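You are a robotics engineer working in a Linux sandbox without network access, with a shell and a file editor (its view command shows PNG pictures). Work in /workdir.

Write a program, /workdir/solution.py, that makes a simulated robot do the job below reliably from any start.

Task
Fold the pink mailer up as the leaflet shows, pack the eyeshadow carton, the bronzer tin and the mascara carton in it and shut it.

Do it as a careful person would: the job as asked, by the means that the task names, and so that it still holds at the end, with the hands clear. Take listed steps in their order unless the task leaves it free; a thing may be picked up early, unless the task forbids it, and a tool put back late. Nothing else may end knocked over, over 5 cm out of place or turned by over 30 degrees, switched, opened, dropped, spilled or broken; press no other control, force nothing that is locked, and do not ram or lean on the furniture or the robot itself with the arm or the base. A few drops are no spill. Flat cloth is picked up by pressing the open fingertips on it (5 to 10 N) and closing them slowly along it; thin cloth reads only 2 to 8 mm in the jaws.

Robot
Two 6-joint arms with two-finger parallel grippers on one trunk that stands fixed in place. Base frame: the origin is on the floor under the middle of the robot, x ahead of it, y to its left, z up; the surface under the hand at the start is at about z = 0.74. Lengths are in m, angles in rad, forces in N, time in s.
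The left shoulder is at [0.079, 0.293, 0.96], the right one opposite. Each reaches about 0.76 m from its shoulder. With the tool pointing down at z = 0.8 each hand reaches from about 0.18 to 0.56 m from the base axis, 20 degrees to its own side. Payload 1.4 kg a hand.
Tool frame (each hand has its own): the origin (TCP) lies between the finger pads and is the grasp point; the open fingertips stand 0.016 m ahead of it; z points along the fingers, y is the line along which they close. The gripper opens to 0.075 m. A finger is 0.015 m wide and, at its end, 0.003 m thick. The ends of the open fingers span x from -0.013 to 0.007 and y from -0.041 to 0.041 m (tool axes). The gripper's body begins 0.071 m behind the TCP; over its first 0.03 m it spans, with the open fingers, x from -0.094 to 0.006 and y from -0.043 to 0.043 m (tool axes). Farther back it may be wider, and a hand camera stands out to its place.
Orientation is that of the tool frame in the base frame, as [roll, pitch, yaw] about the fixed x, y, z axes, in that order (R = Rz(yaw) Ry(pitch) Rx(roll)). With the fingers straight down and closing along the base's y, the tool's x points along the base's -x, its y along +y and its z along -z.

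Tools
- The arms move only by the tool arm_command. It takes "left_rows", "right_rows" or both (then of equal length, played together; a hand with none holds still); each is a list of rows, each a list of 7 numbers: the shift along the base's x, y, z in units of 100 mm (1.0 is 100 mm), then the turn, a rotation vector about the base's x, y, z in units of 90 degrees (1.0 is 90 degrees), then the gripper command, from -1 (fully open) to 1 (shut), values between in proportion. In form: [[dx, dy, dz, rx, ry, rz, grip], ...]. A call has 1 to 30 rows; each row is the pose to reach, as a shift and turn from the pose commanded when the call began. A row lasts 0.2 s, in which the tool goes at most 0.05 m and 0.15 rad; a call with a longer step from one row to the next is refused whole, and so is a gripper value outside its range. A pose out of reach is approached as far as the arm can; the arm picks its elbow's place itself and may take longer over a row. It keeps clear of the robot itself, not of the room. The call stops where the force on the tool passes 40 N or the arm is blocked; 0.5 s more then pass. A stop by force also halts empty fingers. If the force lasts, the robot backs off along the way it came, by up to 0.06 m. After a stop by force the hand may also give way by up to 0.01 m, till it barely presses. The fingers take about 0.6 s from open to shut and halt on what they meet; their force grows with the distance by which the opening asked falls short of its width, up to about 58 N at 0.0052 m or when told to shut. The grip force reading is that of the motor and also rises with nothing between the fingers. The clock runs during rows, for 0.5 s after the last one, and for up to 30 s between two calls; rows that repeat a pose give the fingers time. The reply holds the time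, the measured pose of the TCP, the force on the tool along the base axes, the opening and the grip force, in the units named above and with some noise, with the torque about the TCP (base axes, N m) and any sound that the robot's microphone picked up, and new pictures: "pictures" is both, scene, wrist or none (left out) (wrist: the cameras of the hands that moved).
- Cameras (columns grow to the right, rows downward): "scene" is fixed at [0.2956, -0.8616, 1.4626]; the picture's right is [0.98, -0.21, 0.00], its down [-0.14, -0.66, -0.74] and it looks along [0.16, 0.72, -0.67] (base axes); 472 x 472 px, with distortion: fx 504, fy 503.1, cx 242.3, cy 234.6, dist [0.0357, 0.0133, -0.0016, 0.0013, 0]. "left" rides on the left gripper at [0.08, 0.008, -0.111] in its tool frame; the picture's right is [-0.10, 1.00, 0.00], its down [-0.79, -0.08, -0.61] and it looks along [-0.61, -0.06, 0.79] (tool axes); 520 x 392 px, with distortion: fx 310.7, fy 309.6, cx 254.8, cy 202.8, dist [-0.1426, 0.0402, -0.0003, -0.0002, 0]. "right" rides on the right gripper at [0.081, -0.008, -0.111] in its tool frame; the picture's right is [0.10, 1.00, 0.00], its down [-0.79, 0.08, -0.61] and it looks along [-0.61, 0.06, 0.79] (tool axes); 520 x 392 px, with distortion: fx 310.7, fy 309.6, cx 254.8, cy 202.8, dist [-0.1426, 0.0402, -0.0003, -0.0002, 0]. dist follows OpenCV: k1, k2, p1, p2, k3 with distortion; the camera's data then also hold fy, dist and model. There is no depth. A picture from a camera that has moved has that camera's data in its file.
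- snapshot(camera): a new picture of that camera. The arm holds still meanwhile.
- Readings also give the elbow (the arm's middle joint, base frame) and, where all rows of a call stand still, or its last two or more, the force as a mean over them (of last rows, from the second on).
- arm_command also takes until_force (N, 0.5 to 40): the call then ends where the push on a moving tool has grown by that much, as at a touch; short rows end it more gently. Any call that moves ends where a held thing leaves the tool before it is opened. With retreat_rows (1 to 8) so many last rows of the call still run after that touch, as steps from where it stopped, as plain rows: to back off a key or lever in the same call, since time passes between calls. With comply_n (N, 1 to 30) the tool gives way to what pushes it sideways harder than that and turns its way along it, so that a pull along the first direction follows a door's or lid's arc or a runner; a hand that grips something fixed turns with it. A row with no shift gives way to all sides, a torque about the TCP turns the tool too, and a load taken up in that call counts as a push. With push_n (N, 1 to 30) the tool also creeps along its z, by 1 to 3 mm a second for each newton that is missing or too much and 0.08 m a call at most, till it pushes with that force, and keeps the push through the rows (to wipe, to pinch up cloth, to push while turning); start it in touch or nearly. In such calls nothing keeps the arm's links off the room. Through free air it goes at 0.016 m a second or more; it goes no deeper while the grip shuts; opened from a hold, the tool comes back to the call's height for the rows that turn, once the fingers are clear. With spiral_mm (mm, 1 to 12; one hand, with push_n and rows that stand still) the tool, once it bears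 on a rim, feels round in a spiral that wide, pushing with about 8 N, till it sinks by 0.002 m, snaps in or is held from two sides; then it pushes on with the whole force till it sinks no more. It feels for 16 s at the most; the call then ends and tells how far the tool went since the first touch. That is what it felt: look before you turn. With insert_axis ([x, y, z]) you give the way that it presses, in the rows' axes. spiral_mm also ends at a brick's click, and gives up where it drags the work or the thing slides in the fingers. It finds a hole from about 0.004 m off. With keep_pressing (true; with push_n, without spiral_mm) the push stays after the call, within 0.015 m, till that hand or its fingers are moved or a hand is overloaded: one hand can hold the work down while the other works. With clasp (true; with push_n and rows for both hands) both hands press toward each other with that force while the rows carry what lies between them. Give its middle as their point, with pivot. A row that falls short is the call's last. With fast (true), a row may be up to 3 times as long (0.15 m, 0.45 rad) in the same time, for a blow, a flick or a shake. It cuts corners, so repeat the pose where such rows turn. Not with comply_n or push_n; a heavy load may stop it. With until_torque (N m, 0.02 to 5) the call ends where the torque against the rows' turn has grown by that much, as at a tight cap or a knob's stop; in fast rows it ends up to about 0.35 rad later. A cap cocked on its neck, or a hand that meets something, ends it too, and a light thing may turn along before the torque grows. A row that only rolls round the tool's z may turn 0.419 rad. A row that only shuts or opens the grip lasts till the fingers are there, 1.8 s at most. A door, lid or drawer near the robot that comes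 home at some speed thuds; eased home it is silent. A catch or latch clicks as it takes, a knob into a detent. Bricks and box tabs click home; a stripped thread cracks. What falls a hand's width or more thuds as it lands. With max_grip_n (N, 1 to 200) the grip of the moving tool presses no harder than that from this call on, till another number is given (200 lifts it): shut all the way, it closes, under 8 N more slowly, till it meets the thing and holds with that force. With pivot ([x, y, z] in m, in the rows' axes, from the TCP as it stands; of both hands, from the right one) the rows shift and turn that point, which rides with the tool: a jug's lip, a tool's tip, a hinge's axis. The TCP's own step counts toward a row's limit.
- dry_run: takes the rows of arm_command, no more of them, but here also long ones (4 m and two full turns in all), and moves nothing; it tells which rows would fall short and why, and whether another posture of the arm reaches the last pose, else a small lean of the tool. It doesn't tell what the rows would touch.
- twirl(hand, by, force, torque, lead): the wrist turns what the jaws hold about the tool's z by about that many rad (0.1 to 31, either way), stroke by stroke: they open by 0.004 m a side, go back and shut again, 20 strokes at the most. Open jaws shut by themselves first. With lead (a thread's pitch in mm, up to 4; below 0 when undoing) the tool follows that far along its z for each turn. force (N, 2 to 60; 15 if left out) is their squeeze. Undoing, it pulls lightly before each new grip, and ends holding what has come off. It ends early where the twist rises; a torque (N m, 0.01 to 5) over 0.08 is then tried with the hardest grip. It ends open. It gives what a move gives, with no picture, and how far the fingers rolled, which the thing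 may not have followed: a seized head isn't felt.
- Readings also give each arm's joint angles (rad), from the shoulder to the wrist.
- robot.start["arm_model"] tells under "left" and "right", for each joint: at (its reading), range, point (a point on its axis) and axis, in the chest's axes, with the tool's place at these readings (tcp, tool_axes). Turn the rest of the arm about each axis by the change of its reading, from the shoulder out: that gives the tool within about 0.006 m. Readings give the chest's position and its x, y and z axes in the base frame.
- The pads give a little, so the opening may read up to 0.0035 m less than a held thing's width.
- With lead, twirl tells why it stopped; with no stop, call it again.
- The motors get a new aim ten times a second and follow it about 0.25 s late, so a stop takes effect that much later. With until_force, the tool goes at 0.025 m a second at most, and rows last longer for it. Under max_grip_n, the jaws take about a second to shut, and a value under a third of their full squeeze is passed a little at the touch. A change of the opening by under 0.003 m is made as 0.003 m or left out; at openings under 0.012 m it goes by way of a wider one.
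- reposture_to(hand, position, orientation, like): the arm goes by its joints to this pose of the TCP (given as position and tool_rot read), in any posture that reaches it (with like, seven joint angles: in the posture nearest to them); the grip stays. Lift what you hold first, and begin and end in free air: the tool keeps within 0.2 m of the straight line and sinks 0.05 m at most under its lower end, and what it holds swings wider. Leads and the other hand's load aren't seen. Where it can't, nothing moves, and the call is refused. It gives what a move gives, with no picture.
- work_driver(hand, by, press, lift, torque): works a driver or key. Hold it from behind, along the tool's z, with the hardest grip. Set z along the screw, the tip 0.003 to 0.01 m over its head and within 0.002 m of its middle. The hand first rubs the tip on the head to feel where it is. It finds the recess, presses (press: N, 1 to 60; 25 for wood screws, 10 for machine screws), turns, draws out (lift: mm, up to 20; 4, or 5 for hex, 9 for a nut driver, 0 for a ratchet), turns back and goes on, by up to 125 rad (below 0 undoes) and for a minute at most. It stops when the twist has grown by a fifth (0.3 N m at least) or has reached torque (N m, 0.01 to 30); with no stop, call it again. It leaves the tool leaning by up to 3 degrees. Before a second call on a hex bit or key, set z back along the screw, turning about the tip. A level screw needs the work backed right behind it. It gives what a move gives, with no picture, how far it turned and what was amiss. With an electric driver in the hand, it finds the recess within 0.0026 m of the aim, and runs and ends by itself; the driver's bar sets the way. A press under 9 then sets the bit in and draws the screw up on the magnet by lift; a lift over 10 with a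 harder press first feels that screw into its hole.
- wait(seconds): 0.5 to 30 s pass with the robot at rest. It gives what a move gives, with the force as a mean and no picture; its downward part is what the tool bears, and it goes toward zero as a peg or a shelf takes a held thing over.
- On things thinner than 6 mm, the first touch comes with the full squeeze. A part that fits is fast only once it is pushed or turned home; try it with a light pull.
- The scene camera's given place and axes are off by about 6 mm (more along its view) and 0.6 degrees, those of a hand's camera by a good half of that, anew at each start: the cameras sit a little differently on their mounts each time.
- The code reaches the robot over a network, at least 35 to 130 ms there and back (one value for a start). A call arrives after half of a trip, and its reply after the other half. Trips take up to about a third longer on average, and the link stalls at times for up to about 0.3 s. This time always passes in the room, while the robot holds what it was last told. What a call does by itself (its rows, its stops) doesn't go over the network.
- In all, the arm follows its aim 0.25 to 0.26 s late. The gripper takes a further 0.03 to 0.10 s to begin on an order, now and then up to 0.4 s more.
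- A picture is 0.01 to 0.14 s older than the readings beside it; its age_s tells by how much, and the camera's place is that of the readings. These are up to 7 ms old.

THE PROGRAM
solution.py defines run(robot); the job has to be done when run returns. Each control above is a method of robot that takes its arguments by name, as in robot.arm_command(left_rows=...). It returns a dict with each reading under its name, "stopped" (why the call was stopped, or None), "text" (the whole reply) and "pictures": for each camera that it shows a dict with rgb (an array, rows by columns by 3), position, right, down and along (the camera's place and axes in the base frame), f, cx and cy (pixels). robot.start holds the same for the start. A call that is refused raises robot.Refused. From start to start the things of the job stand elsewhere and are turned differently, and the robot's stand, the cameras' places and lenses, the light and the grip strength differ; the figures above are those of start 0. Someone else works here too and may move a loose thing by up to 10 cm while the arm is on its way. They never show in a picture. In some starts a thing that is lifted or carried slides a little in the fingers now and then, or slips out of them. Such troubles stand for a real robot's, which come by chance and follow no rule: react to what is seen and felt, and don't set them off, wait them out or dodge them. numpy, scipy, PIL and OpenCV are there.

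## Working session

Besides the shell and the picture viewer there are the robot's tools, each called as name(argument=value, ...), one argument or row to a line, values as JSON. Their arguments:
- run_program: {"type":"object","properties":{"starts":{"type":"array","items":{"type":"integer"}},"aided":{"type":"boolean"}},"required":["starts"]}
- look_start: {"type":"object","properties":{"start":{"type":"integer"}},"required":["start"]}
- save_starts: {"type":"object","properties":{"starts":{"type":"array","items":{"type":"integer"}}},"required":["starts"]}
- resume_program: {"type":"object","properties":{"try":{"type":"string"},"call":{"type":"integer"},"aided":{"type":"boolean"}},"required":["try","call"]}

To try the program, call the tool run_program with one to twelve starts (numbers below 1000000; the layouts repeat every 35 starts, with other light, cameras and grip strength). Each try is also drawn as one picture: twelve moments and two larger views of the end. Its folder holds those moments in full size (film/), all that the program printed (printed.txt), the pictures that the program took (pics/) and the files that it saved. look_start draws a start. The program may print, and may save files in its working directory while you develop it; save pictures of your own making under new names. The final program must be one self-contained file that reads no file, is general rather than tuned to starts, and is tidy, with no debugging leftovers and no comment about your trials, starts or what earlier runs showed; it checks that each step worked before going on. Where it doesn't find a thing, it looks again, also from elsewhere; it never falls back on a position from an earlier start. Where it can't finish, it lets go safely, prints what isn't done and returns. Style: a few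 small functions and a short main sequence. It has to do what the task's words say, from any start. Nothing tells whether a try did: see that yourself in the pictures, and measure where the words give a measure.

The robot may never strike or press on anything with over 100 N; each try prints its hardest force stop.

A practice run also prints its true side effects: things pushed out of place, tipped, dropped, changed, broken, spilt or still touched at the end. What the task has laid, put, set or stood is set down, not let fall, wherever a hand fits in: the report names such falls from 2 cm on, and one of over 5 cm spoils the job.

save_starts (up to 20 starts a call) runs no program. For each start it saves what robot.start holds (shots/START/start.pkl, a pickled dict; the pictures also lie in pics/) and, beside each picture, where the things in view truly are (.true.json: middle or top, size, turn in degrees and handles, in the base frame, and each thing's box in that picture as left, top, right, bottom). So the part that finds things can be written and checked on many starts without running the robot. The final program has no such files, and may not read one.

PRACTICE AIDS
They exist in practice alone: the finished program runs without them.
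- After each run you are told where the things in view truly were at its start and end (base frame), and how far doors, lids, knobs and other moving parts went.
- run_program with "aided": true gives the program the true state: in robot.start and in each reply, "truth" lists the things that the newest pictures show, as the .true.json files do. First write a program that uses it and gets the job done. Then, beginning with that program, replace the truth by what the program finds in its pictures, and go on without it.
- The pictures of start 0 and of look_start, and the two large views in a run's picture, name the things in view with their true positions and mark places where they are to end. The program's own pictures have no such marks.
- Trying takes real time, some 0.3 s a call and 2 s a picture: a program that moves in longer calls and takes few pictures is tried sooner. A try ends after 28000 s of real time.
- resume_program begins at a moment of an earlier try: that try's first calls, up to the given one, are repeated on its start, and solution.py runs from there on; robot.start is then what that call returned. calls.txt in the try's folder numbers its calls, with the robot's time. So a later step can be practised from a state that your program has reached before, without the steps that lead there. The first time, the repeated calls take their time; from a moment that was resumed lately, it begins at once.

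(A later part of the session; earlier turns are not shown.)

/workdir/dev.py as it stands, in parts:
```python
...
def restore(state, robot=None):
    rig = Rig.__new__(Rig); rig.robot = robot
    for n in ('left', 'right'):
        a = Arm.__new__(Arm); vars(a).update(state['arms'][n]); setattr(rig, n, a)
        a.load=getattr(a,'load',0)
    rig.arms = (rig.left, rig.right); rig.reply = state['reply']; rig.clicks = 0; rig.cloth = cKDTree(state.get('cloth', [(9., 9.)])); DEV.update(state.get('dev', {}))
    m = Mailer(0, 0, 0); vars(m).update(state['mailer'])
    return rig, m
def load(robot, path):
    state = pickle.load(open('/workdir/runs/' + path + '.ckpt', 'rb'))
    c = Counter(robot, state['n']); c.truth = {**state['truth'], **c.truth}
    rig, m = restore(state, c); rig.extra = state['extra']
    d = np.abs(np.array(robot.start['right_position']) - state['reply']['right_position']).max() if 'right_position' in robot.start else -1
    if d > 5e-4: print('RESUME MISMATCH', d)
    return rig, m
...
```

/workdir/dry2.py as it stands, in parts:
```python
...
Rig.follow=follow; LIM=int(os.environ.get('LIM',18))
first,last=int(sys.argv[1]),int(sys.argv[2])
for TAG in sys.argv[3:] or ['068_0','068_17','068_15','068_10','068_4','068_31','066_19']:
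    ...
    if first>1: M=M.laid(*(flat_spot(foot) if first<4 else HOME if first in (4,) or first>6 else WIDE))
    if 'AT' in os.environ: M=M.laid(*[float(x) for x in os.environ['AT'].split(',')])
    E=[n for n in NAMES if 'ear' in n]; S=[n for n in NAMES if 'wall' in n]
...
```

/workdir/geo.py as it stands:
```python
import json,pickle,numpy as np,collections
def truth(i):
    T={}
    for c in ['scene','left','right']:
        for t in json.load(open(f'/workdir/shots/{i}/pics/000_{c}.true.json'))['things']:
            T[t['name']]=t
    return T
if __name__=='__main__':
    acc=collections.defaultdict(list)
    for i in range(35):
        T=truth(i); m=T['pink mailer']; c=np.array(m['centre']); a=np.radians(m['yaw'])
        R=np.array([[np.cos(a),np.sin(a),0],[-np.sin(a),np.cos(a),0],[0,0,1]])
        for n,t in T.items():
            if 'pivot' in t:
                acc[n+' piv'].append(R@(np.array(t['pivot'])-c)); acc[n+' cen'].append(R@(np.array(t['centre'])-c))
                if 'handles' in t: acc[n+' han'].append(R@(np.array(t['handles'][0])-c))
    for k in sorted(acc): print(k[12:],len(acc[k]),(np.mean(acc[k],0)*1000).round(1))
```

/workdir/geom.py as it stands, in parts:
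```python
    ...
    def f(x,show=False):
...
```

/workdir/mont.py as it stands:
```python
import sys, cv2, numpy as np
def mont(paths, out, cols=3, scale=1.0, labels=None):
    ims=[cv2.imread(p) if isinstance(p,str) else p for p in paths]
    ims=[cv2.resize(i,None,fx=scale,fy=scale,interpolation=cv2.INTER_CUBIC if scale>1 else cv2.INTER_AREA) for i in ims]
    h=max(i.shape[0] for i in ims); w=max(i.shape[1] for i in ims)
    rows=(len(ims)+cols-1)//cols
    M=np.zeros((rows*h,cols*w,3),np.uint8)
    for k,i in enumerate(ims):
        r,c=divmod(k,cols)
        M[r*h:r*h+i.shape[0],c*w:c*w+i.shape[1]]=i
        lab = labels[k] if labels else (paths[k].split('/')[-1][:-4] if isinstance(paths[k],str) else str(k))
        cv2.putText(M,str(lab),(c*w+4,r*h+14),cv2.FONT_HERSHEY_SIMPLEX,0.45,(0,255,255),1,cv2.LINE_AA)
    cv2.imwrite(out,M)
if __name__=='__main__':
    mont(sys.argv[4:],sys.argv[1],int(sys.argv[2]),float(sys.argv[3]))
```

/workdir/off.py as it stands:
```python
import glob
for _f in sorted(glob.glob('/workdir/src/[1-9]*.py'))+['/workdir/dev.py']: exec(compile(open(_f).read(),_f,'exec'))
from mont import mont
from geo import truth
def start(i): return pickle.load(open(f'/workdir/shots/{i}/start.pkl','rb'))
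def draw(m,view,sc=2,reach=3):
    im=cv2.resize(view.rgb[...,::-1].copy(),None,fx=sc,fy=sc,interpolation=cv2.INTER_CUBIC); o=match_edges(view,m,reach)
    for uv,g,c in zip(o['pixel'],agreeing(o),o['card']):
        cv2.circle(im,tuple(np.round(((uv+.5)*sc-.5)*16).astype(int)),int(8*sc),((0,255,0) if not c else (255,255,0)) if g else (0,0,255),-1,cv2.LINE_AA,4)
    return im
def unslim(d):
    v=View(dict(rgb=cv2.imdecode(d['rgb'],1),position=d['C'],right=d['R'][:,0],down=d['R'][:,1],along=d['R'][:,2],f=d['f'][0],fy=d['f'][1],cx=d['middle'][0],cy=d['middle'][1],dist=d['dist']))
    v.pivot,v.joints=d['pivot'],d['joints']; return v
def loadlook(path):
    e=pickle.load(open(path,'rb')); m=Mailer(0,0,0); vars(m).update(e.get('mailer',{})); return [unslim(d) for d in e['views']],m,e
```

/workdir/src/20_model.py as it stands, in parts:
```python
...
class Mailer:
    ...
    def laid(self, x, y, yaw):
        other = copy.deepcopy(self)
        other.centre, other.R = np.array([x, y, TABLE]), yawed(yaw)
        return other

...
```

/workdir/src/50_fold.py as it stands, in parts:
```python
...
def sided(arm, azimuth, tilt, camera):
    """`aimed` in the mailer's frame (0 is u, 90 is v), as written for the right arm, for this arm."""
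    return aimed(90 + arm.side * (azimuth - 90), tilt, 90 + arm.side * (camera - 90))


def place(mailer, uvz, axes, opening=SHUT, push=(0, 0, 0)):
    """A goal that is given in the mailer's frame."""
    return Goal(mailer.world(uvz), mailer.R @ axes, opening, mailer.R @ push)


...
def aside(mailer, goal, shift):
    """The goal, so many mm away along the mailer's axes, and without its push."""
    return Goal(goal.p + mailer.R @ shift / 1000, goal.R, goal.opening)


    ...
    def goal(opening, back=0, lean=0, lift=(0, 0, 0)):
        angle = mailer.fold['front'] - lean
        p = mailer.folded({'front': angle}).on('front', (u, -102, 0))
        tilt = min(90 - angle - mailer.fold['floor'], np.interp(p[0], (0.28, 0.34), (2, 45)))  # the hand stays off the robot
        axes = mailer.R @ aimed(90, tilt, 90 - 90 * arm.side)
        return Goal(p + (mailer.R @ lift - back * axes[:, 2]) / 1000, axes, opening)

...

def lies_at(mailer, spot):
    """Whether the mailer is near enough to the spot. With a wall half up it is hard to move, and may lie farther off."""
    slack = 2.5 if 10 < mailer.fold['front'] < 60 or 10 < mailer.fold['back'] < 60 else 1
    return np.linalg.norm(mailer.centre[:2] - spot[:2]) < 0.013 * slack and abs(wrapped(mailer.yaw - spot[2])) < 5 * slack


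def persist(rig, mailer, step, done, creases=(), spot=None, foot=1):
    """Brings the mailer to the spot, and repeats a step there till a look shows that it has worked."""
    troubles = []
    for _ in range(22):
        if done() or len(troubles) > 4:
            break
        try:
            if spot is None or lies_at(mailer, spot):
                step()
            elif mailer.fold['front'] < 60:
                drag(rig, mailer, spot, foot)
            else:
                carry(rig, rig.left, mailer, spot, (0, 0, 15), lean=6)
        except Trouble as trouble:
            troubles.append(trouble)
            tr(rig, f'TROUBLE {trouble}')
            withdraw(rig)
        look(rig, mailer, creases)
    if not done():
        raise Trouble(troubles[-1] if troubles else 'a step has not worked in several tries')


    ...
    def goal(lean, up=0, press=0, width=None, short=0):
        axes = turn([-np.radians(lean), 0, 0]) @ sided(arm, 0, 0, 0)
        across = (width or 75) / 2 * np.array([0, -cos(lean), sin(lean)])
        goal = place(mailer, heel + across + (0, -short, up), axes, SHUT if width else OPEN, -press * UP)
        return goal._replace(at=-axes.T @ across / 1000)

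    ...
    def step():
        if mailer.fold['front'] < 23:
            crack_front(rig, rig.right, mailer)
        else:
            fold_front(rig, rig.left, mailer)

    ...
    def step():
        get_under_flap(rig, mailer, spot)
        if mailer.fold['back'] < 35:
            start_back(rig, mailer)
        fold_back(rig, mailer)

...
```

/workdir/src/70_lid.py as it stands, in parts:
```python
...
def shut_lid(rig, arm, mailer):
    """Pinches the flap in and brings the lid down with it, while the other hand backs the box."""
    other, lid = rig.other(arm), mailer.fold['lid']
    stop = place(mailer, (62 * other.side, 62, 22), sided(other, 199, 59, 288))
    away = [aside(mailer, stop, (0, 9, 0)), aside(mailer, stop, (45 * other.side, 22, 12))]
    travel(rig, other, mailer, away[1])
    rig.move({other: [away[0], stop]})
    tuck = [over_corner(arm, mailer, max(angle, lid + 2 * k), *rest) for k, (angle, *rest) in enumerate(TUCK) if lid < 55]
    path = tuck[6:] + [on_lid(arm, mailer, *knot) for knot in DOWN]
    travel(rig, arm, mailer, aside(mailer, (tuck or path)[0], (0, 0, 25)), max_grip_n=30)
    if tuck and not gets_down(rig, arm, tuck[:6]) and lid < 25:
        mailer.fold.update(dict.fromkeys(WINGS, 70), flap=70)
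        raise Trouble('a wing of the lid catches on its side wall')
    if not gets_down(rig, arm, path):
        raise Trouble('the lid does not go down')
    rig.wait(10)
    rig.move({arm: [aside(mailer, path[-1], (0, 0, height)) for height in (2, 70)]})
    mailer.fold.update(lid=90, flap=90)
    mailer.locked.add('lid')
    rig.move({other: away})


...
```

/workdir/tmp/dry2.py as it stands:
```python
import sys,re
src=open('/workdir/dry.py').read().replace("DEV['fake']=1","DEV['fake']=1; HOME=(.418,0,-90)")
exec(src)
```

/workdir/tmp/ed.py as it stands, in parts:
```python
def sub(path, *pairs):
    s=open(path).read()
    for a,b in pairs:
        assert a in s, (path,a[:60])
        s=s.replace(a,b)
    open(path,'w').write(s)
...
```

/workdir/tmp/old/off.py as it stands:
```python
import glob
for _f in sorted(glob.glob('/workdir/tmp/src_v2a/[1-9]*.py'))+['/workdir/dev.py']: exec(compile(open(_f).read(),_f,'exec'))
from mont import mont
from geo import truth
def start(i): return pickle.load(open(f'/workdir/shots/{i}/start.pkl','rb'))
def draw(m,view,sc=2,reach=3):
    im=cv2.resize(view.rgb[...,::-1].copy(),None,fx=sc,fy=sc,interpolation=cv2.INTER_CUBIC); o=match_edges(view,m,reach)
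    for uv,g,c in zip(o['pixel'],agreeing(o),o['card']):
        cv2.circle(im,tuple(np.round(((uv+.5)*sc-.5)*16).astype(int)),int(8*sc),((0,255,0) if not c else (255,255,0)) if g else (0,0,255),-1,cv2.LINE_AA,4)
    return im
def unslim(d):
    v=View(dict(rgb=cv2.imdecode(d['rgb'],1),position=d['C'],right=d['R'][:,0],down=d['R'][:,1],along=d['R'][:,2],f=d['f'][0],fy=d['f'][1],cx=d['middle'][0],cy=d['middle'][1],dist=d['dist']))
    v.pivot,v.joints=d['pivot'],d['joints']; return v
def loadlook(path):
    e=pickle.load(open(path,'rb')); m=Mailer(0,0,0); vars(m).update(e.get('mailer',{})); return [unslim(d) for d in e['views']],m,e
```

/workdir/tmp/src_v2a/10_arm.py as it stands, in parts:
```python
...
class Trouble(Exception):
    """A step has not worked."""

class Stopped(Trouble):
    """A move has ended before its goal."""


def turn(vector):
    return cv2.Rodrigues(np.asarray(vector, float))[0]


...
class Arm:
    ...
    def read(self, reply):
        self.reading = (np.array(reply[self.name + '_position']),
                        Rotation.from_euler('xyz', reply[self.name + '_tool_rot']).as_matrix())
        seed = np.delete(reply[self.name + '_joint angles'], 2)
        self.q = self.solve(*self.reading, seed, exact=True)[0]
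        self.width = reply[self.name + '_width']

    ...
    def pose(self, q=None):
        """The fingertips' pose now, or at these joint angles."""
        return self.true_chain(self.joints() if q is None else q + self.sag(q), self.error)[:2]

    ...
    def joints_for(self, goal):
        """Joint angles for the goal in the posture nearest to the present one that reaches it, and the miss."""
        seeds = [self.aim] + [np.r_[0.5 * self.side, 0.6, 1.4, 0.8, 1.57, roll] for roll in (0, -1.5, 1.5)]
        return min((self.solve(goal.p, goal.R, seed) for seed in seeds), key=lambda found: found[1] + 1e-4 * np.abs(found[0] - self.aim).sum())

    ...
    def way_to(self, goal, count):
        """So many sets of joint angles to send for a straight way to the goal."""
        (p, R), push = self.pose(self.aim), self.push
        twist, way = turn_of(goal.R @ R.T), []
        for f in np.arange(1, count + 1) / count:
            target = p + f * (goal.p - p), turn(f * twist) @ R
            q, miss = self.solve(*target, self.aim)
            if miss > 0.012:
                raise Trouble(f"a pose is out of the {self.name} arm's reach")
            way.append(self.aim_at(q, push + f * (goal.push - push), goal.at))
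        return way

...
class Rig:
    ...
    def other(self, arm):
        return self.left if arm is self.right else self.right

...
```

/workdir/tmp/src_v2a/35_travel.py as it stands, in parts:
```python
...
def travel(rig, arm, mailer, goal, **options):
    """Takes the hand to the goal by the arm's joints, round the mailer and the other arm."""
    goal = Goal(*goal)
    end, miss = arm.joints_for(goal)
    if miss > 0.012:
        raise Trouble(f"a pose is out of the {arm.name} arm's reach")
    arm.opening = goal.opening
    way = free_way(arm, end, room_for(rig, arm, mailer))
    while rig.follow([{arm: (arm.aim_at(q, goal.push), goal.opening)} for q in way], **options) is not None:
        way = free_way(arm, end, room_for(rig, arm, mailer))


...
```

```bash
cd /workdir; cat > tmp/ikstop.py <<'E'
import os,sys
exec(open('/workdir/off.py').read())
for tag in ('086_start79','086_start82','086_start94','086_start83','086_start86','086_start95'):
    rig,m=restore(pickle.load(open(f'/workdir/runs/{tag}/s10.ckpt','rb')))
    o=rig.left
    out=[]
    for x,yaw in ((None,None),(.378,-90),(.391,-90),(.391,-95),(.391,-85),(.365,-90)):
        M=m if x is None else m.laid(x,0,yaw)
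        stop = place(M, (62 * o.side, 62, 22), sided(o, 199, 59, 288))
        away = [aside(M, stop, (0, 9, 0)), aside(M, stop, (45 * o.side, 22, 12))]
        out.append([round(o.joints_for(g)[1]*1000,1) for g in (stop,*away)])
    print(tag,m.centre.round(3),round(m.yaw),out, o.joints_for(stop)[0].round(2), o.joints_for(away[1])[0].round(2))
print(o.range)
E
python3 tmp/ikstop.py
```

```text
086_start79 [ 0.386 -0.001  0.74 ] -92 [[np.float64(0.0), np.float64(0.0), np.float64(24.5)], [np.float64(0.0), np.float64(0.0), np.float64(0.0)], [np.float64(0.0), np.float64(0.0), np.float64(24.2)], [np.float64(2.3), np.float64(13.5), np.float64(40.2)], [np.float64(0.0), np.float64(0.0), np.float64(0.0)], [np.float64(0.0), np.float64(0.0), np.float64(0.0)]] [ 0.21  1.21  1.12  0.96  0.54 -0.16] [ 0.11  1.31  0.86  1.28  0.57 -0.34]
086_start82 [ 0.388 -0.002  0.74 ] -89 [[np.float64(0.0), np.float64(0.0), np.float64(36.1)], [np.float64(0.0), np.float64(0.0), np.float64(25.5)], [np.float64(0.0), np.float64(0.0), np.float64(27.1)], [np.float64(21.5), np.float64(29.9), np.float64(66.8)], [np.float64(0.0), np.float64(0.0), np.float64(0.0)], [np.float64(0.0), np.float64(0.0), np.float64(0.0)]] [ 0.2   1.26  1.04  1.13  0.59 -0.18] [ 0.1   1.38  0.75  1.46  0.61 -0.36]
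086_start94 [ 0.386 -0.003  0.74 ] -89 [[np.float64(0.0), np.float64(0.0), np.float64(0.0)], [np.float64(0.0), np.float64(0.0), np.float64(0.0)], [np.float64(0.0), np.float64(0.0), np.float64(0.0)], [np.float64(0.0), np.float64(9.5), np.float64(35.7)], [np.float64(0.0), np.float64(0.0), np.float64(0.0)], [np.float64(0.0), np.float64(0.0), np.float64(0.0)]] [ 0.24  1.19  1.15  0.93  0.55 -0.12] [ 0.14  1.29  0.9   1.24  0.57 -0.3 ]
086_start83 [ 0.378 -0.003  0.74 ] -89 [[np.float64(0.0), np.float64(0.0), np.float64(0.0)], [np.float64(0.0), np.float64(0.0), np.float64(0.0)], [np.float64(0.0), np.float64(0.0), np.float64(26.0)], [np.float64(8.2), np.float64(17.4), np.float64(48.8)], [np.float64(0.0), np.float64(0.0), np.float64(0.0)], [np.float64(0.0), np.float64(0.0), np.float64(0.0)]] [ 0.21  1.23  1.08  1.02  0.54 -0.2 ] [ 0.11  1.34  0.81  1.34  0.57 -0.38]
086_start86 [ 0.381 -0.001  0.74 ] -89 [[np.float64(0.0), np.float64(0.0), np.float64(0.0)], [np.float64(0.0), np.float64(0.0), np.float64(0.0)], [np.float64(0.0), np.float64(0.0), np.float64(4.7)], [np.float64(9.1), np.float64(9.5), np.float64(40.1)], [np.float64(0.0), np.float64(0.0), np.float64(0.0)], [np.float64(0.0), np.float64(0.0), np.float64(0.0)]] [ 0.23  1.2   1.15  0.95  0.54 -0.2 ] [ 0.13  1.3   0.9   1.26  0.56 -0.38]
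086_start95 [ 0.37  -0.001  0.74 ] -87 [[np.float64(0.0), np.float64(0.0), np.float64(0.0)], [np.float64(0.0), np.float64(0.0), np.float64(0.0)], [np.float64(0.0), np.float64(0.0), np.float64(0.0)], [np.float64(0.0), np.float64(7.8), np.float64(38.5)], [np.float64(0.0), np.float64(0.0), np.float64(0.0)], [np.float64(0.0), np.float64(0.0), np.float64(0.0)]] [ 0.23  1.19  1.16  0.95  0.51 -0.17] [ 0.13  1.29  0.92  1.25  0.54 -0.36]
[[-2.58309  3.01942]
 [-1.53589  2.05949]
 [ 0.03491  3.05433]
 [-1.53589  1.53589]
 [ 0.03491  3.10669]
 [-2.05949  2.05949]]
```

```bash
cd /workdir; cat > tmp/ikstop.py <<'E'
import os,sys
exec(open('/workdir/off.py').read())
rigs=[restore(pickle.load(open(f'/workdir/runs/{tag}/s10.ckpt','rb'))) for tag in ('086_start79','086_start82','086_start94','086_start83','086_start86','086_start95')]
for ax in ((199,59,288),(192,59,281),(188,59,277),(185,59,274),(180,59,270),(190,50,280),(190,66,280),(185,66,275)):
  for sh in ((0,0,0),(0,9,0),(45,22,12),(45,14,12)):
    out=[]
    for x,yaw in ((.391,-90),(.391,-95),(.398,-97),(.365,-85),(.365,-95)):
        worst=0
        for rig,m in rigs:
            o=rig.left; M=m.laid(x,0,yaw)
            g=aside(M,place(M, (62 * o.side, 62, 22), sided(o, *ax)),np.multiply(sh,(o.side,1,1)))
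            worst=max(worst,o.joints_for(g)[1]*1000)
        out.append(round(float(worst)))
    print(ax,sh,out)
E
python3 tmp/ikstop.py; nproc
```

```text
(199, 59, 288) (0, 0, 0) [0, 21, 41, 0, 0]
(199, 59, 288) (0, 9, 0) [0, 30, 45, 0, 0]
(199, 59, 288) (45, 22, 12) [27, 67, 77, 0, 70]
(199, 59, 288) (45, 14, 12) [40, 64, 76, 0, 33]
(192, 59, 281) (0, 0, 0) [0, 0, 0, 0, 0]
(192, 59, 281) (0, 9, 0) [0, 0, 10, 0, 0]
(192, 59, 281) (45, 22, 12) [0, 13, 42, 0, 0]
(192, 59, 281) (45, 14, 12) [0, 28, 37, 0, 0]
(188, 59, 277) (0, 0, 0) [0, 0, 0, 0, 0]
(188, 59, 277) (0, 9, 0) [0, 0, 0, 0, 0]
(188, 59, 277) (45, 22, 12) [0, 0, 13, 0, 0]
(188, 59, 277) (45, 14, 12) [0, 0, 3, 0, 0]
(185, 59, 274) (0, 0, 0) [0, 0, 0, 0, 0]
(185, 59, 274) (0, 9, 0) [0, 0, 0, 0, 0]
(185, 59, 274) (45, 22, 12) [0, 0, 0, 0, 0]
(185, 59, 274) (45, 14, 12) [0, 0, 0, 0, 0]
(180, 59, 270) (0, 0, 0) [0, 0, 0, 0, 0]
(180, 59, 270) (0, 9, 0) [0, 0, 0, 0, 0]
(180, 59, 270) (45, 22, 12) [0, 0, 0, 0, 0]
(180, 59, 270) (45, 14, 12) [0, 0, 0, 0, 0]
(190, 50, 280) (0, 0, 0) [0, 0, 0, 0, 0]
(190, 50, 280) (0, 9, 0) [0, 0, 0, 0, 0]
(190, 50, 280) (45, 22, 12) [0, 0, 10, 0, 0]
(190, 50, 280) (45, 14, 12) [0, 0, 24, 0, 0]
(190, 66, 280) (0, 0, 0) [0, 0, 0, 0, 0]
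(190, 66, 280) (0, 9, 0) [0, 0, 10, 0, 0]
(190, 66, 280) (45, 22, 12) [0, 20, 49, 0, 0]
(190, 66, 280) (45, 14, 12) [0, 17, 45, 0, 0]
(185, 66, 275) (0, 0, 0) [0, 0, 0, 0, 0]
(185, 66, 275) (0, 9, 0) [0, 0, 0, 0, 0]
(185, 66, 275) (45, 22, 12) [0, 0, 6, 0, 0]
(185, 66, 275) (45, 14, 12) [0, 0, 6, 0, 0]
2
```

```bash
cd /workdir; cat src/55_sides.py; cat src/60_items.py
```

```text
# ------------------------------------------------------------------------------ the ears and the side walls

# how the fingers are aimed while an ear stands at an angle
EAR_AIMS = {'back': ((0, 180, 61, 278), (45, 190, 59, 281), (95, 150, 53, 239), (142, 106, 44, 250)),
            'front': ((10, 95, 35, 195), (45, 150, 40, 225), (95, 158, 51, 232), (142, 170, 55, 242))}


def hold_side(rig, arm, mailer):
    """The other hand holds the flat side wall down."""
    return take_hold(rig, rig.other(arm), mailer, (-212 * arm.side, -3), sided(arm, 0, 8, 180), 0.048)


def fold_ear(rig, arm, mailer, wall):
    """Pushes the ear low down, so that its wall gives little; higher where that leans out, so that the fingertip stays on it."""
    name, higher = f'{arm.name} {wall} ear', np.clip((88 - mailer.fold[wall]) / 3, 0, 5) + 2 * (wall == 'front')

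    def goal(angle, force=0, gap=0):
        spot = 135 * arm.side, (np.interp(angle, (0, 60), (65, 71)) + higher) * (1 if wall == 'back' else -1)
        return behind(mailer, {name: angle}, name, spot, sided(arm, *between(angle, EAR_AIMS[wall])), force, gap)

    hold = hold_side(rig, arm, mailer)
    first = goal(min(mailer.fold[name], 60), 0, 16)
    travel(rig, arm, mailer, aside(mailer, first, (45 * arm.side, 0, 40) if wall == 'back' else (10 * arm.side, -25, 80)), max_grip_n=30)
    push_along(rig, arm, [first] + [goal(angle, 1.6) for angle in np.linspace(mailer.fold[name], 150, 9)], hold)
    tr(rig, name + ' ' + where(arm, mailer))
    rig.wait(8)
    path = [goal(angle) for angle in (125, 105, 85, 70)]
    push_along(rig, arm, path + [aside(mailer, path[-1], (60 * arm.side, 0, 60))], hold)
    mailer.fold.update({name: 90, wall: min(mailer.fold[wall], 76)})
    let_go(rig, rig.other(arm), hold)


def set_upright(rig, arm, mailer):
    """Pushes the back wall in again, which leans out after its ears have been pressed against it."""
    def goal(angle, force=0, gap=0):
        return behind(mailer, {'back': angle}, 'lid', (70 * arm.side, 185), sided(arm, 180, 66, 257), force, gap)

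    hold = hold_side(rig, arm, mailer)
    first = goal(mailer.fold['back'] - 4, 0, 17)
    clear = aside(mailer, first, (90 * arm.side, 0, 20))
    travel(rig, arm, mailer, clear, max_grip_n=30)
    push_along(rig, arm, [first, goal(85, 0.4), goal(91, 0.8)], hold)
    rig.wait(6)
    push_along(rig, arm, [goal(84), goal(80, 0, 12), clear], hold)
    mailer.fold['back'] = 88
    let_go(rig, rig.other(arm), hold)


def turn_ears_in(rig, mailer):
    for wall, spot in (('front', WIDE), ('back', HOME)):
        for arm in rig.arms:
            name = f'{arm.name} {wall} ear'
            persist(rig, mailer, lambda: fold_ear(rig, arm, mailer, wall), lambda: mailer.fold[name] > 78, [wall, name], spot)
    persist(rig, mailer, lambda: set_upright(rig, rig.left, mailer), lambda: mailer.fold['back'] > 79, ['back'], HOME)


def under_side(arm, mailer, angle, force=0, u=217):
    axes = leaned(sided(arm, 180, 59, 270), np.interp(angle, (10, 70), (0, 28)))
    return behind(mailer, {arm.name + ' outer wall': angle}, arm.name + ' outer wall', (u * arm.side, 0), axes, force)


def hold_floor(rig, arm, mailer):
    """The other hand holds the floor down, out of this one's way."""
    return take_hold(rig, rig.other(arm), mailer, (-54 * arm.side, -18), sided(arm, 11, 19, 182))


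def start_side(rig, arm, mailer):
    """Bends a side wall up from the table, while the other hand first lifts the mailer and then holds it down."""
    holder, s, target = rig.other(arm), arm.side, mailer.laid(*WIDE)
    under = [aside(target, under_side(arm, target, 4), (s * u, 0, z)) for u, z in ((60, 60), (55, 0), (0, 0))]
    carry(rig, holder, mailer, WIDE, (0, 0, 38), 25 * s, 18, under)
    look(rig, mailer, arms=[holder])
    hold = hold_floor(rig, arm, mailer)
    path = [under_side(arm, mailer, angle, 1) for angle in (10, 25, 45)] + [under_side(arm, mailer, angle) for angle in (30, 12)]
    push_along(rig, arm, path + [aside(mailer, path[-1], (50 * s, 0, 10))], hold)
    mailer.fold[arm.name + ' outer wall'] = 20
    let_go(rig, holder, hold)


def raise_sides(rig, mailer):
    for arm in (rig.right, rig.left):
        name = arm.name + ' outer wall'
        mailer.loose.add(name)
        persist(rig, mailer, lambda: start_side(rig, arm, mailer), lambda: mailer.fold[name] > 10, [name])


# as the inner wall rolls over: u and z of the inner fingertip and of the outer one, then v and the hand's lean
ROLL = ((81, 118, 119, 53, 0, 28), (60, 105, 103, 44, 0, 28), (48, 83, 102, 48, 0, 28), (49, 58, 102, 44, 0, 28),
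        (62, 37, 102, 37, 0, 28), (70, 26, 103, 26, 5, 32), (70, 17, 104, 17, 16, 35))


def astride(arm, mailer, u0, z0, u1, z1, v, lean):
    axes = leaned(sided(arm, 180, np.degrees(np.arctan2(z0 - z1, u1 - u0)), 270), lean)
    return place(mailer, (arm.side * (u0 + u1) / 2, v, (z0 + z1) / 2), axes, min(OPEN, np.hypot(u1 - u0, z1 - z0) / 1000))


def pinch_flat(rig, arm, pinch):
    """Shuts the fingers on the double wall no harder than it takes to bring its halves together. Returns that force."""
    for grip in (7, 9, 11, 14, 18, 24, 32, 45):
        rig.move({arm: [pinch._replace(opening=SHUT)]}, rest=8, max_grip_n=grip)
        if arm.width < 0.0097:
            break
    if arm.width < 0.006:
        raise Trouble(f'the {arm.name} inner wall is not in the fingers')
    return grip


def press_home(rig, arm, mailer):
    """Presses the flat double wall down till its tabs click into the floor, and seats it with the palm of the open hand."""
    clicks, pinch = rig.clicks, astride(arm, mailer, 85, 17, 103, 17, 16, 35)
    press = aside(mailer, pinch, (0, 0, -7))._replace(push=-31 * UP, at=np.array([0, 0, -0.084]))
    for attempt in range(8):
        grip = pinch_flat(rig, arm, pinch)
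        s = f'G{grip} ' + tab(rig, arm)
        if grip <= 14 + 3 * attempt and rig.clicks == clicks:
            with contextlib.suppress(Stopped):
                rig.move({arm: [press._replace(opening=SHUT)]}, rest=10)
            s += ' | ' + tab(rig, arm)
            rig.move({arm: [press._replace(opening=SHUT, push=np.zeros(3))]}, rest=1)
        rig.move({arm: [aside(mailer, pinch, (-3 * arm.side, 0, 3))]}, rest=2)
        if rig.clicks > clicks:
            with contextlib.suppress(Stopped):
                rig.move({arm: [pinch, press]}, rest=4)
            tr(rig, s + f' | seated {tab(rig, arm)} ' + where(arm, mailer))
            rig.move({arm: [pinch]})
            return
        tr(rig, s + f' | {tab(rig, arm)} ' + where(arm, mailer))
    raise Trouble(f'the tabs of the {arm.name} wall do not lock')


def lock_side(rig, arm, mailer, creases):
    """Stands the outer wall up, rolls the inner one over the ears and locks it."""
    hold = hold_floor(rig, arm, mailer)
    start, u = max(4, mailer.fold[creases[0]] - 8), 217 if mailer.fold[creases[1]] < 30 else 158
    first = under_side(arm, mailer, start, 0, u)
    travel(rig, arm, mailer, aside(mailer, first, (55 * arm.side, 0, 25)))
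    path = [aside(mailer, first, (45 * arm.side, 0, 0)), first]
    path += [under_side(arm, mailer, angle, 1, u) for angle in (30, 50, 70, 82) if angle > start]
    push_along(rig, arm, path + [under_side(arm, mailer, 89, 1.3, min(u, 184))], hold)
    rig.move({arm: [astride(arm, mailer, *ROLL[0])]}, rest=3, max_grip_n=15)
    rig.move({arm: [astride(arm, mailer, *knot) for knot in ROLL[1:]]}, step=0.008)
    tr(rig, f'rolled w{arm.width * 1000:.1f} ' + where(arm, mailer))
    mailer.fold.update(zip(creases, (60, 55, 45)))  # as they spring back unless they lock
    mailer.loose.update(creases)
    press_home(rig, arm, mailer)
    mailer.fold.update({name: 90 for name in NAMES if name.startswith(arm.name) and 'wing' not in name})
    mailer.loose = {name for name in mailer.loose if not name.startswith(arm.name)}
    mailer.locked.add(arm.name)
    rig.move({arm: [astride(arm, mailer, 76, 24, 112, 24, 12, 35), astride(arm, mailer, 76, 100, 112, 100, -30, 28)]})
    let_go(rig, rig.other(arm), hold)


def lock_sides(rig, mailer):
    for arm in rig.arms:
        creases = [f'{arm.name} {name}' for name in ('outer wall', 'wall top', 'inner wall')]
        persist(rig, mailer, lambda: lock_side(rig, arm, mailer, creases),
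                lambda: arm.name in mailer.locked and mailer.fold[creases[0]] > 82, creases[:1], WIDE)
        mailer.fold[creases[0]] = 90
        mailer.loose.remove(creases[0])


# ------------------------------------------------------------------------------ the cosmetics

def teal(view):
    return (view.of_table(view.red) - view.red) / 0.7


def orange(view):
    return np.minimum(view.red - view.of_table(view.red), view.yellow - view.of_table(view.yellow) + 0.15) / 0.45


def black(view):
    warmth = view.red + view.yellow
    return (np.log(view.of_table(view.light) / view.light) + np.clip(view.of_table(warmth) - warmth, 0, 0.3)) / 1.4


class Item:
    """A thing to pack: its size in m, its colour, and its place in the mailer with the fingers' tilt toward the back wall."""

    def __init__(self, name, size, colour, contrast, berth, tilt):
        self.name, self.size, self.berth, self.tilt = name, np.array(size), berth, tilt
        self.colour, self.contrast = colour, contrast  # how much, at least, it stands out from the card
        self.round = size[0] == size[1]
        rim = np.array([(cos(angle), sin(angle), 0) for angle in range(0, 360, 15)])
        rim /= 1 if self.round else np.abs(rim).max(1)[:, None]
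        self.shape = np.vstack([rim / 2, rim / 2 + UP]) * size
        self.pose = None  # x, y and the turn of its long side
        self.arm = None  # the arm that has set out to pack it
        self.packed = False

    def outline(self, pose, scale=1):
        return self.shape * (scale, scale, 1) @ yawed(pose[2]).T + (*pose[:2], TABLE)


def cosmetics():
    return [Item('mascara carton', (0.125, 0.02, 0.019), black, 0.3, (0, 37), 21),
            Item('eyeshadow carton', (0.078, 0.052, 0.016), teal, 0.9, (32, -9), -2),
            Item('bronzer tin', (0.054, 0.054, 0.016), orange, 0.7, (-46, -9), -2)]


def patches(view, item):
    """The outlines of the compact patches of the item's colour."""
    likeness = item.colour(view)
    for level in (0.3, 0.42, 0.55, 0.7, 0.85):
        mask = cv2.morphologyEx((likeness > level).astype(np.uint8), cv2.MORPH_CLOSE, np.ones((3, 3), np.uint8))
        for contour in cv2.findContours(mask, cv2.RETR_EXTERNAL, cv2.CHAIN_APPROX_SIMPLE)[0]:
            area = cv2.contourArea(contour)
            if area > max(150, 0.75 * cv2.contourArea(cv2.convexHull(contour))) and view.shows(contour[:, 0]).all():
                yield contour[:, 0]


def sight(view, item):
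    """The pose at which the item's silhouette matches a patch in the view, or None."""
    ways = np.array([(cos(angle), sin(angle)) for angle in range(0, 360, 15)]).T
    best = (0.0022, None)
    for patch in patches(view, item):
        flat = view.on_plane(patch, TABLE + item.size[2] / 2)
        middle, sides, angle = cv2.minAreaRect(flat[:, :2].astype(np.float32))
        if not 0.8 < max(sides) / item.size[0] < 1.7:
            continue
        scale, extent = np.linalg.norm(flat[0] - view.C) / view.f[0], (patch @ ways).max(0) + 0.5

        def misfit(x):
            return np.r_[(view.project(item.outline(x[:3])) @ ways).max(0) + x[3] - extent, 2.5 * x[3]]

        for yaw in (angle, angle + 90):
            found = least_squares(misfit, (*middle, yaw, 0), x_scale=(0.001, 0.001, 1, 1), max_nfev=15)
            best = min(best, (scale * np.sqrt(np.mean(found.fun ** 2)), found.x[:3]), key=lambda each: each[0])
    log_sight(view, item, best)
    return best[1]


# from where an open hand looks for things, as written for the right arm
SEARCH = [((0.32, -0.26, 0.99), 0, 10, 105), ((0.31, -0.44, 0.96), 0, 0, 180), ((0.25, -0.39, 0.96), 0, 0, 180),
          ((0.27, -0.43, 0.97), 270, 10, 225), ((0.36, -0.44, 0.97), 0, 0, 210), ((0.27, -0.14, 0.99), 0, 0, 200),
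          ((0.48, -0.22, 0.95), 0, 5, 190)]


def note_cloth(rig, view):
    red = from_above(view, view.red - view.yellow > 0.75, TABLE + 0.005) > 0.9
    red = cv2.morphologyEx(red.astype(np.uint8), cv2.MORPH_OPEN, np.ones((3, 3), np.uint8)) > 0
    rig.cloth = cKDTree(np.unique(np.vstack([rig.cloth.data, GRID[red & (GRID[..., 0] > 0.25)]]), axis=0))


def find_items(rig, mailer, items):
    """Looks over both sides of the table till the items are found."""
    for item in items:
        item.pose = None
    for pose in SEARCH:
        for arm in rig.arms:
            if any(item.pose is None for item in items):
                park(rig, mailer, rig.other(arm))
                travel(rig, arm, mailer, mirrored(arm, *pose), rest=1)
                view = rig.view(arm)
                note_cloth(rig, view)
                for item in items:
                    item.pose = sight(view, item) if item.pose is None else item.pose
    for item in items:
        if item.pose is None:
            raise Trouble(f'the {item.name} is not found')


LEAN = 18  # of a hand that reaches into the mailer


def holding(pose, lean, opening=SHUT, short=0.002):
    """The goal of fingertips that hold an item on the table, with the camera toward the item's turn."""
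    ahead = np.array([cos(pose[2]), sin(pose[2]), 0])
    return Goal((*pose[:2], TABLE + 0.004) - short * ahead, leaned(facing(-UP, ahead), lean), opening)


def easy_lean(pose):
    """How far a hand leans at an item: less where its camera would meet the robot, more where it has to stretch."""
    stretch = np.hypot(pose[0] - 0.079, abs(pose[1]) - 0.293)
    return np.interp(pose[0], (0.28, 0.305), (-12, LEAN)) + np.interp(stretch, (0.475, 0.5, 0.57), (0, 8, 22))


def overhead(pose):
    """The goal from which a hand's camera sees an item whole."""
    lean = np.interp(pose[0], (0.4, 0.5, 0.65), (0, 18, 30))
    return raised(holding(pose, lean, OPEN, -0.035 - 0.0024 * lean), 0.14)


def easy_turn(arm, pose):
    """The turn that a hand takes most easily at this place."""
    x, y = arm.points[0, :2] - pose[:2]
    return np.degrees(np.arctan2(y, x)) + 15 * arm.side


def awkward(rig, arm, pose, lean, others):
    """A cost for a hand that holds an item so: for its turn, and for how near it comes to the fixtures or the other items."""
    at, radii = hand_balls(*holding(pose, lean, OPEN)[:3])
    room = np.minimum(off_fixtures(rig, at), others.query(at)[0] + 0.012) - radii
    twist = abs(wrapped(pose[2] - easy_turn(arm, pose)))
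    return 30 * max(0.02 - room.min(), 0) + twist / 2000 + 2 * (twist > 98)


def all_but(item, items):
    """The other items that lie on the table, as points."""
    return cKDTree(np.vstack([(9, 9, 9)] + [each.outline(each.pose, scale) for each in items for scale in (0.3, 0.65, 1)
                                            if each is not item and not each.packed]))


def arm_for(rig, item):
    return rig.left if item.pose[1] > 0 else rig.right


def check_held(arm, item):
    if abs(arm.width - item.size[1]) > 0.006:
        raise Trouble(f'the {item.name} is not in the fingers')


def pick(rig, mailer, item, lean, others):
    """Looks at the item closely, feels for the table beside it and lifts it a little. Returns the arm and its grasp."""
    arm = arm_for(rig, item)
    park(rig, mailer, rig.other(arm))
    for _ in range(3):
        travel(rig, arm, mailer, overhead((*item.pose[:2], easy_turn(arm, item.pose))), rest=1)
        before, item.pose = item.pose, sight(rig.view(arm), item)
        if item.pose is None:
            raise Trouble(f'the {item.name} is no longer there')
        if np.linalg.norm(item.pose[:2] - before[:2]) < 0.02:
            break
    easy = easy_turn(arm, item.pose)
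    yaws = easy + np.arange(-60, 61, 20) if item.round else easy + wrapped(item.pose[2] + np.array([0, 180]) - easy)
    pose = min(((*item.pose[:2], yaw) for yaw in yaws), key=lambda pose: awkward(rig, arm, pose, lean, others))
    grasp = holding(pose, lean, min(OPEN, item.size[1] + 0.04))
    travel(rig, arm, mailer, raised(grasp, 0.05))
    rig.move({arm: [grasp, raised(grasp, -0.004)._replace(push=-4 * UP)]}, step=0.012, rest=1)
    height = arm.pose()[0][2] - TABLE
    if height > 0.011:
        raise Trouble(f'a finger has landed on the {item.name}')
    rig.move({arm: [raised(grasp, height)]})
    grasp = raised(grasp, height)._replace(opening=SHUT)
    rig.move({arm: [grasp]}, rest=10, max_grip_n=9)
    rig.move({arm: [raised(grasp, 0.025)]}, rest=1)
    tr(rig, f'picked {item.name} w{arm.width * 1000:.1f} h{height * 1000:.1f}')
    check_held(arm, item)
    arm.load = item.size[0] / 2
    return arm, grasp


def set_down(rig, arm, item, goal):
    """Lowers the held item till it rests, a little aside where it lands on something, and takes the hand straight up."""
    height = 0.01
    for x, y in ((0, 0), (-4, 0), (-8, 0), (-4, 9), (-4, -9), (0, 0)):
        spot = goal._replace(p=goal.p + np.array([x, y, 0]) / 1000)
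        rig.move({arm: [raised(spot, height + 0.01)]})
        rig.move({arm: [raised(spot, -0.002), raised(spot, -0.002)._replace(push=-2.5 * UP)]}, step=0.006, rest=1)
        height = arm.pose()[0][2] - goal.p[2]
        tr(rig, f'set {item.name} w{arm.width * 1000:.1f} e{((arm.pose()[0] - spot.p) * 1000).round()}')
        check_held(arm, item)
        if height < 0.011:
            break
    loose = raised(spot, height)._replace(opening=arm.width + 0.007)
    rig.move({arm: [loose._replace(opening=SHUT), loose]}, rest=3)
    arm.load = 0
    rig.move({arm: [raised(loose, 0.025), raised(loose, 0.1)]}, step=0.012)


def gap_to(points, item, pose):
    return points.query(item.outline(pose)[:, :points.m])[0].min()


def free_spot(rig, item, lean, needed, others):
    """The nearest pose for an item, in reach of a hand that leans so, on a bit of table that is neither needed nor taken."""
    arm = arm_for(rig, item)

    def cost(pose):
        lacks = np.array([0.032, 0.022, 0.02]) - [gap_to(points, item, pose) for points in (needed, others, rig.cloth)]
        return (np.linalg.norm(pose[:2] - item.pose[:2]) + np.maximum(lacks, 0) @ (40, 200, 200) + abs(easy_lean(pose) - LEAN)
                + sum(awkward(rig, arm, pose, each, others) for each in {lean, LEAN}))

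    for pose in sorted(((x, -arm.side * y, arm.side * yaw) for x in np.arange(0.315, 0.56, 0.015) for y in np.arange(0.3, 0.56, 0.015)
                        for yaw in (150, 180, 215, 250)), key=cost):
        if all(arm.joints_for(raised(holding(pose, lean), height))[1] < 0.001 for height in (0, 0.1)):
            return pose
    raise Trouble(f'there is no place for the {item.name}')


def shift_item(rig, mailer, item, needed, others):
    lean = easy_lean(item.pose)
    spot = free_spot(rig, item, lean, needed, others)
    arm, _ = pick(rig, mailer, item, lean, others)
    set_down(rig, arm, item, holding(spot, lean))


def make_room(rig, mailer, items, poses):
    """Moves aside the items that are in the way of the mailer in these poses or of the hands, or hard to reach."""
    x, y = np.moveaxis(GRID, -1, 0)
    lanes = GRID[(np.abs(x - 0.42) < 0.07) & (np.abs(y) < 0.315)]
    needed = cKDTree(np.vstack([lanes] + [each.surface()[::3, :2] for each in poses]))
    for _ in range(8):
        find_items(rig, mailer, items)
        item = next((item for item in items if gap_to(needed, item, item.pose) < 0.016 or abs(easy_lean(item.pose) - LEAN) > 8), None)
        tr(rig, 'items ' + ' '.join(str((i.pose * (1000, 1000, 1)).round()) for i in items))
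        if not item:
            return
        try:
            shift_item(rig, mailer, item, needed, all_but(item, items))
        except Trouble as trouble:
            tr(rig, f'TROUBLE {trouble}')
            withdraw(rig)
    raise Trouble(f'the {item.name} stays in the way')


def clear_table(rig, mailer, items, foot):
    make_room(rig, mailer, items, drag_way(mailer, flat_spot(foot), foot) + [mailer.laid(*HOME), mailer.laid(*WIDE)])
    look(rig, mailer)


def rim_contrast(view, mailer, item, spots, yaw):
    """For each spot on the mailer's floor, how much more of the item's colour lies inside its outline than outside."""
    top = mailer.world(spots)[:, None] + np.split(item.outline((0, 0, yaw)), 2)[1] - TABLE * UP
    outward = np.split(item.shape / item.size, 2)[0] @ yawed(yaw).T
    likeness = item.colour(view) - 2 * view.pink
    inner, outer = (sample(likeness, view.project((top + margin * outward).reshape(-1, 3)).reshape(len(spots), -1, 2))
                    for margin in (-0.006, 0.008))
    return np.percentile(inner - outer, 35, axis=1)


def look_inside(rig, mailer, item):
    """Looks into the mailer from above, and notes whether and where the item lies in it."""
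    arm = item.arm
    over = overhead((*mailer.world((item.berth[0], -16, 0))[:2], mailer.yaw + 90 - 90 * arm.side))
    travel(rig, arm, mailer, over._replace(opening=arm.opening))
    rig.move({arm: [over]}, rest=2)
    view = rig.view(arm)
    spots = np.array([(u, v, CARD) for u in range(-66, 67, 3) for v in range(-45, 46, 3)])
    contrast = np.max([rim_contrast(view, mailer, item, spots, mailer.yaw + yaw) for yaw in range(0, 180, 10)], axis=0)
    item.packed = contrast.max() > item.contrast
    if item.packed:
        item.berth = spots[contrast > 0.85 * contrast.max(), :2].mean(0)
    log_sight(view, item, (0, None))
    tr(rig, f'inside {item.name} {contrast.max():.2f} {np.round(item.berth)}')


def put_in(rig, mailer, item, others):
    """Takes the item in from the front, so that the wrist stays off the lid's edge. Where it can't, it puts it back."""
    def goal(height=0, tilt=item.tilt):
        level = holding((*mailer.world((*item.berth, 0))[:2], mailer.yaw + 90 - 90 * arm.side), LEAN)
        level = raised(level, CARD / 1000 + item.size[1] / 2 * abs(sin(tilt)) + height)
        return level._replace(R=turn(mailer.R[:, 0] * np.radians(tilt)) @ level.R)

    arm, grasp = pick(rig, mailer, item, LEAN, others)
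    slanted = max(item.tilt, 12)
    try:
        rig.move({arm: [raised(grasp, 0.065)]})
        travel(rig, arm, mailer, aside(mailer, goal(0.125, slanted), (0, -25 - item.berth[1], 0)))
        check_held(arm, item)
        rig.move({arm: [goal(0.085, slanted), goal(0.035, slanted)]})
    except Trouble:
        check_held(arm, item)
        travel(rig, arm, mailer, raised(grasp, 0.04))
        set_down(rig, arm, item, grasp)
        raise
    set_down(rig, arm, item, goal())


def pack(rig, mailer, item, items):
    def step():
        if item.arm:  # it may have slipped into the mailer
            look_inside(rig, mailer, item)
        if not item.packed:
            make_room(rig, mailer, [each for each in items if not each.packed], [mailer])
            item.arm = arm_for(rig, item)
            put_in(rig, mailer, item, all_but(item, items))
            look_inside(rig, mailer, item)

    if item.round:  # midway between the left wall and the carton that went in before
        carton = items[items.index(item) - 1]
        item.berth = (np.clip((carton.berth[0] - 500 * carton.size[0] - 82) / 2, -52, -35), item.berth[1])
    persist(rig, mailer, step, lambda: item.packed, spot=HOME)
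```

```bash
cd /workdir; cat > tmp/e1.py <<'E'
exec(open('tmp/ed.py').read())
sub('src/70_lid.py',("sided(other, 199, 59, 288))","sided(other, 188, 59, 277))"),("(45 * other.side, 22, 12))]","(45 * other.side, 18, 12))]"))
sub('src/10_arm.py',('''class Stopped(Trouble):
    """A move has ended before its goal."""
''','''class Stopped(Trouble):
    """A move has ended before its goal."""


class OutOfReach(Trouble):
    """An arm can't take a pose."""
'''),('''raise Trouble(f"a pose is out of the {self.name} arm's reach")''','''raise OutOfReach(f"a pose is out of the {self.name} arm's reach")'''))
sub('src/35_travel.py',('''raise Trouble(f"a pose is out of the {arm.name} arm's reach")''','''raise OutOfReach(f"a pose is out of the {arm.name} arm's reach")'''))
sub('src/50_fold.py',('''def lies_at(mailer, spot):
    """Whether the mailer is near enough to the spot. With a wall half up it is hard to move, and may lie farther off."""
    slack = 2.5 if 10 < mailer.fold['front'] < 60 or 10 < mailer.fold['back'] < 60 else 1
''','''def lies_at(mailer, spot, slack):
    """Whether the mailer is near enough to the spot. With a wall half up it is hard to move, and may lie farther off."""
    slack *= 2.5 if 10 < mailer.fold['front'] < 60 or 10 < mailer.fold['back'] < 60 else 1
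'''),('''    troubles = []
    for _ in range(22):
        if done() or len(troubles) > 4:
            break
        try:
            if spot is None or lies_at(mailer, spot):
                step()
''','''    troubles, slack = [], 1
    for _ in range(22):
        if done() or len(troubles) > 4:
            break
        in_place, slack = spot is None or lies_at(mailer, spot, slack), 1
        try:
            if in_place:
                step()
'''),('''            troubles.append(trouble)
''','''            troubles.append(trouble)
            slack = 0.3 if isinstance(trouble, OutOfReach) else 1
'''))
E
python3 tmp/e1.py; grep -n "lies_at" src/*.py
(for at in .3905,0,-94.9 .3905,0,-85.1 ; do echo "== $at"; AT=$at IK=1 LIM=0 python3 dry2.py 9 10 086_82 086_79 086_83 2>&1 | cut -c1-200; done) > tmp/sw1.txt &
(for at in .3655,0,-94.9 .3655,0,-85.1 .386,.01,-94.9 .386,-.01,-85.1; do echo "== $at"; AT=$at IK=1 LIM=0 python3 dry2.py 9 10 086_82 086_79 086_83 2>&1 | cut -c1-200; done) > tmp/sw2.txt; wait; cat tmp/sw1.txt tmp/sw2.txt
```

```text
src/50_fold.py:107:def lies_at(mailer, spot, slack):
src/50_fold.py:119:        in_place, slack = spot is None or lies_at(mailer, spot, slack), 1
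== .3905,0,-94.9
== .3905,0,-85.1
== .3655,0,-94.9
== .3655,0,-85.1
== .386,.01,-94.9
== .386,-.01,-85.1
```

```bash
cd /workdir; python3 - <<'E'
s=open('dry2.py').read()
if 'OFF' not in s:
    s=s.replace("first,last=int(sys.argv[1])","""OFF=np.array([float(x) for x in os.environ.get('OFF','0,0,0').split(',')])
def _off(m,spot): n=m.laid(*(np.array(spot)+OFF*(.001,.001,1))); m.centre,m.R=n.centre,n.R
def carry(rig,arm,m,spot,*a,f=carry,**k):
    f(rig,arm,m,spot,*a,**k)
    if len(a)<4 and 'meanwhile' not in k: _off(m,spot)
def drag(rig,m,spot,foot,f=drag): f(rig,m,spot,foot); _off(m,spot)
first,last=int(sys.argv[1])""")
    s=s.replace("    if 'AT' in os.environ:","    if first>1: _off(M,(*M.centre[:2],M.yaw))\n    if 'AT' in os.environ:")
    open('dry2.py','w').write(s)
E
time ( (for off in 12.5,0,-4.9 12.5,0,4.9 0,12.5,-4.9; do echo "== $off"; OFF=$off IK=1 LIM=0 python3 dry2.py 1 8 086_82 086_79 2>&1 | cut -c1-160 | awk '!/^IK/ || c++<6'; done) > tmp/sw1.txt &
(for off in -12.5,0,-4.9 -12.5,0,4.9 0,-12.5,4.9; do echo "== $off"; OFF=$off IK=1 LIM=0 python3 dry2.py 1 8 086_82 086_79 2>&1 | cut -c1-160 | awk '!/^IK/ || c++<6'; done) > tmp/sw2.txt; wait ); cat tmp/sw1.txt tmp/sw2.txt
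```

```text
== 12.5,0,-4.9
82 TROUBLE a pose is out of the left arm's reach ['persist:122', '<lambda>:56', 'set_upright:43', 'travel:92']
79 TROUBLE a pose is out of the left arm's reach ['persist:122', '<lambda>:56', 'set_upright:43', 'travel:92']
== 12.5,0,4.9
Traceback (most recent call last):
  File "/workdir/dry2.py", line 56, in <module>
    if first<=i<=last: step()
                       ~~~~^^
  File "/workdir/src/90_main.py", line 11, in <lambda>
    ('the inner side walls', lambda: lock_sides(rig, mailer)),
                                     ~~~~~~~~~~^^^^^^^^^^^^^
  File "/workdir/src/55_sides.py", line 161, in lock_sides
    mailer.loose.remove(creases[0])
    ~~~~~~~~~~~~~~~~~~~^^^^^^^^^^^^
KeyError: 'left outer wall'
== 0,12.5,-4.9
82 TROUBLE a pose is out of the right arm's reach ['persist:122', '<lambda>:55', 'fold_ear:25', 'travel:92']
79 TROUBLE a pose is out of the right arm's reach ['persist:122', '<lambda>:55', 'fold_ear:25', 'travel:92']
== -12.5,0,-4.9
82 TROUBLE a pose is out of the right arm's reach ['persist:122', '<lambda>:55', 'fold_ear:25', 'travel:92']
79 TROUBLE a pose is out of the right arm's reach ['persist:122', '<lambda>:55', 'fold_ear:25', 'travel:92']
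== -12.5,0,4.9
82 TROUBLE a pose is out of the left arm's reach ['persist:122', '<lambda>:55', 'fold_ear:25', 'travel:92']
79 TROUBLE a pose is out of the left arm's reach ['persist:122', '<lambda>:55', 'fold_ear:25', 'travel:92']
== 0,-12.5,4.9
82 TROUBLE a pose is out of the left arm's reach ['persist:122', '<lambda>:55', 'fold_ear:25', 'travel:92']
79 TROUBLE a pose is out of the left arm's reach ['persist:122', '<lambda>:55', 'fold_ear:25', 'travel:92']
real	0m25.291s
user	0m44.486s
sys	0m0.382s
```

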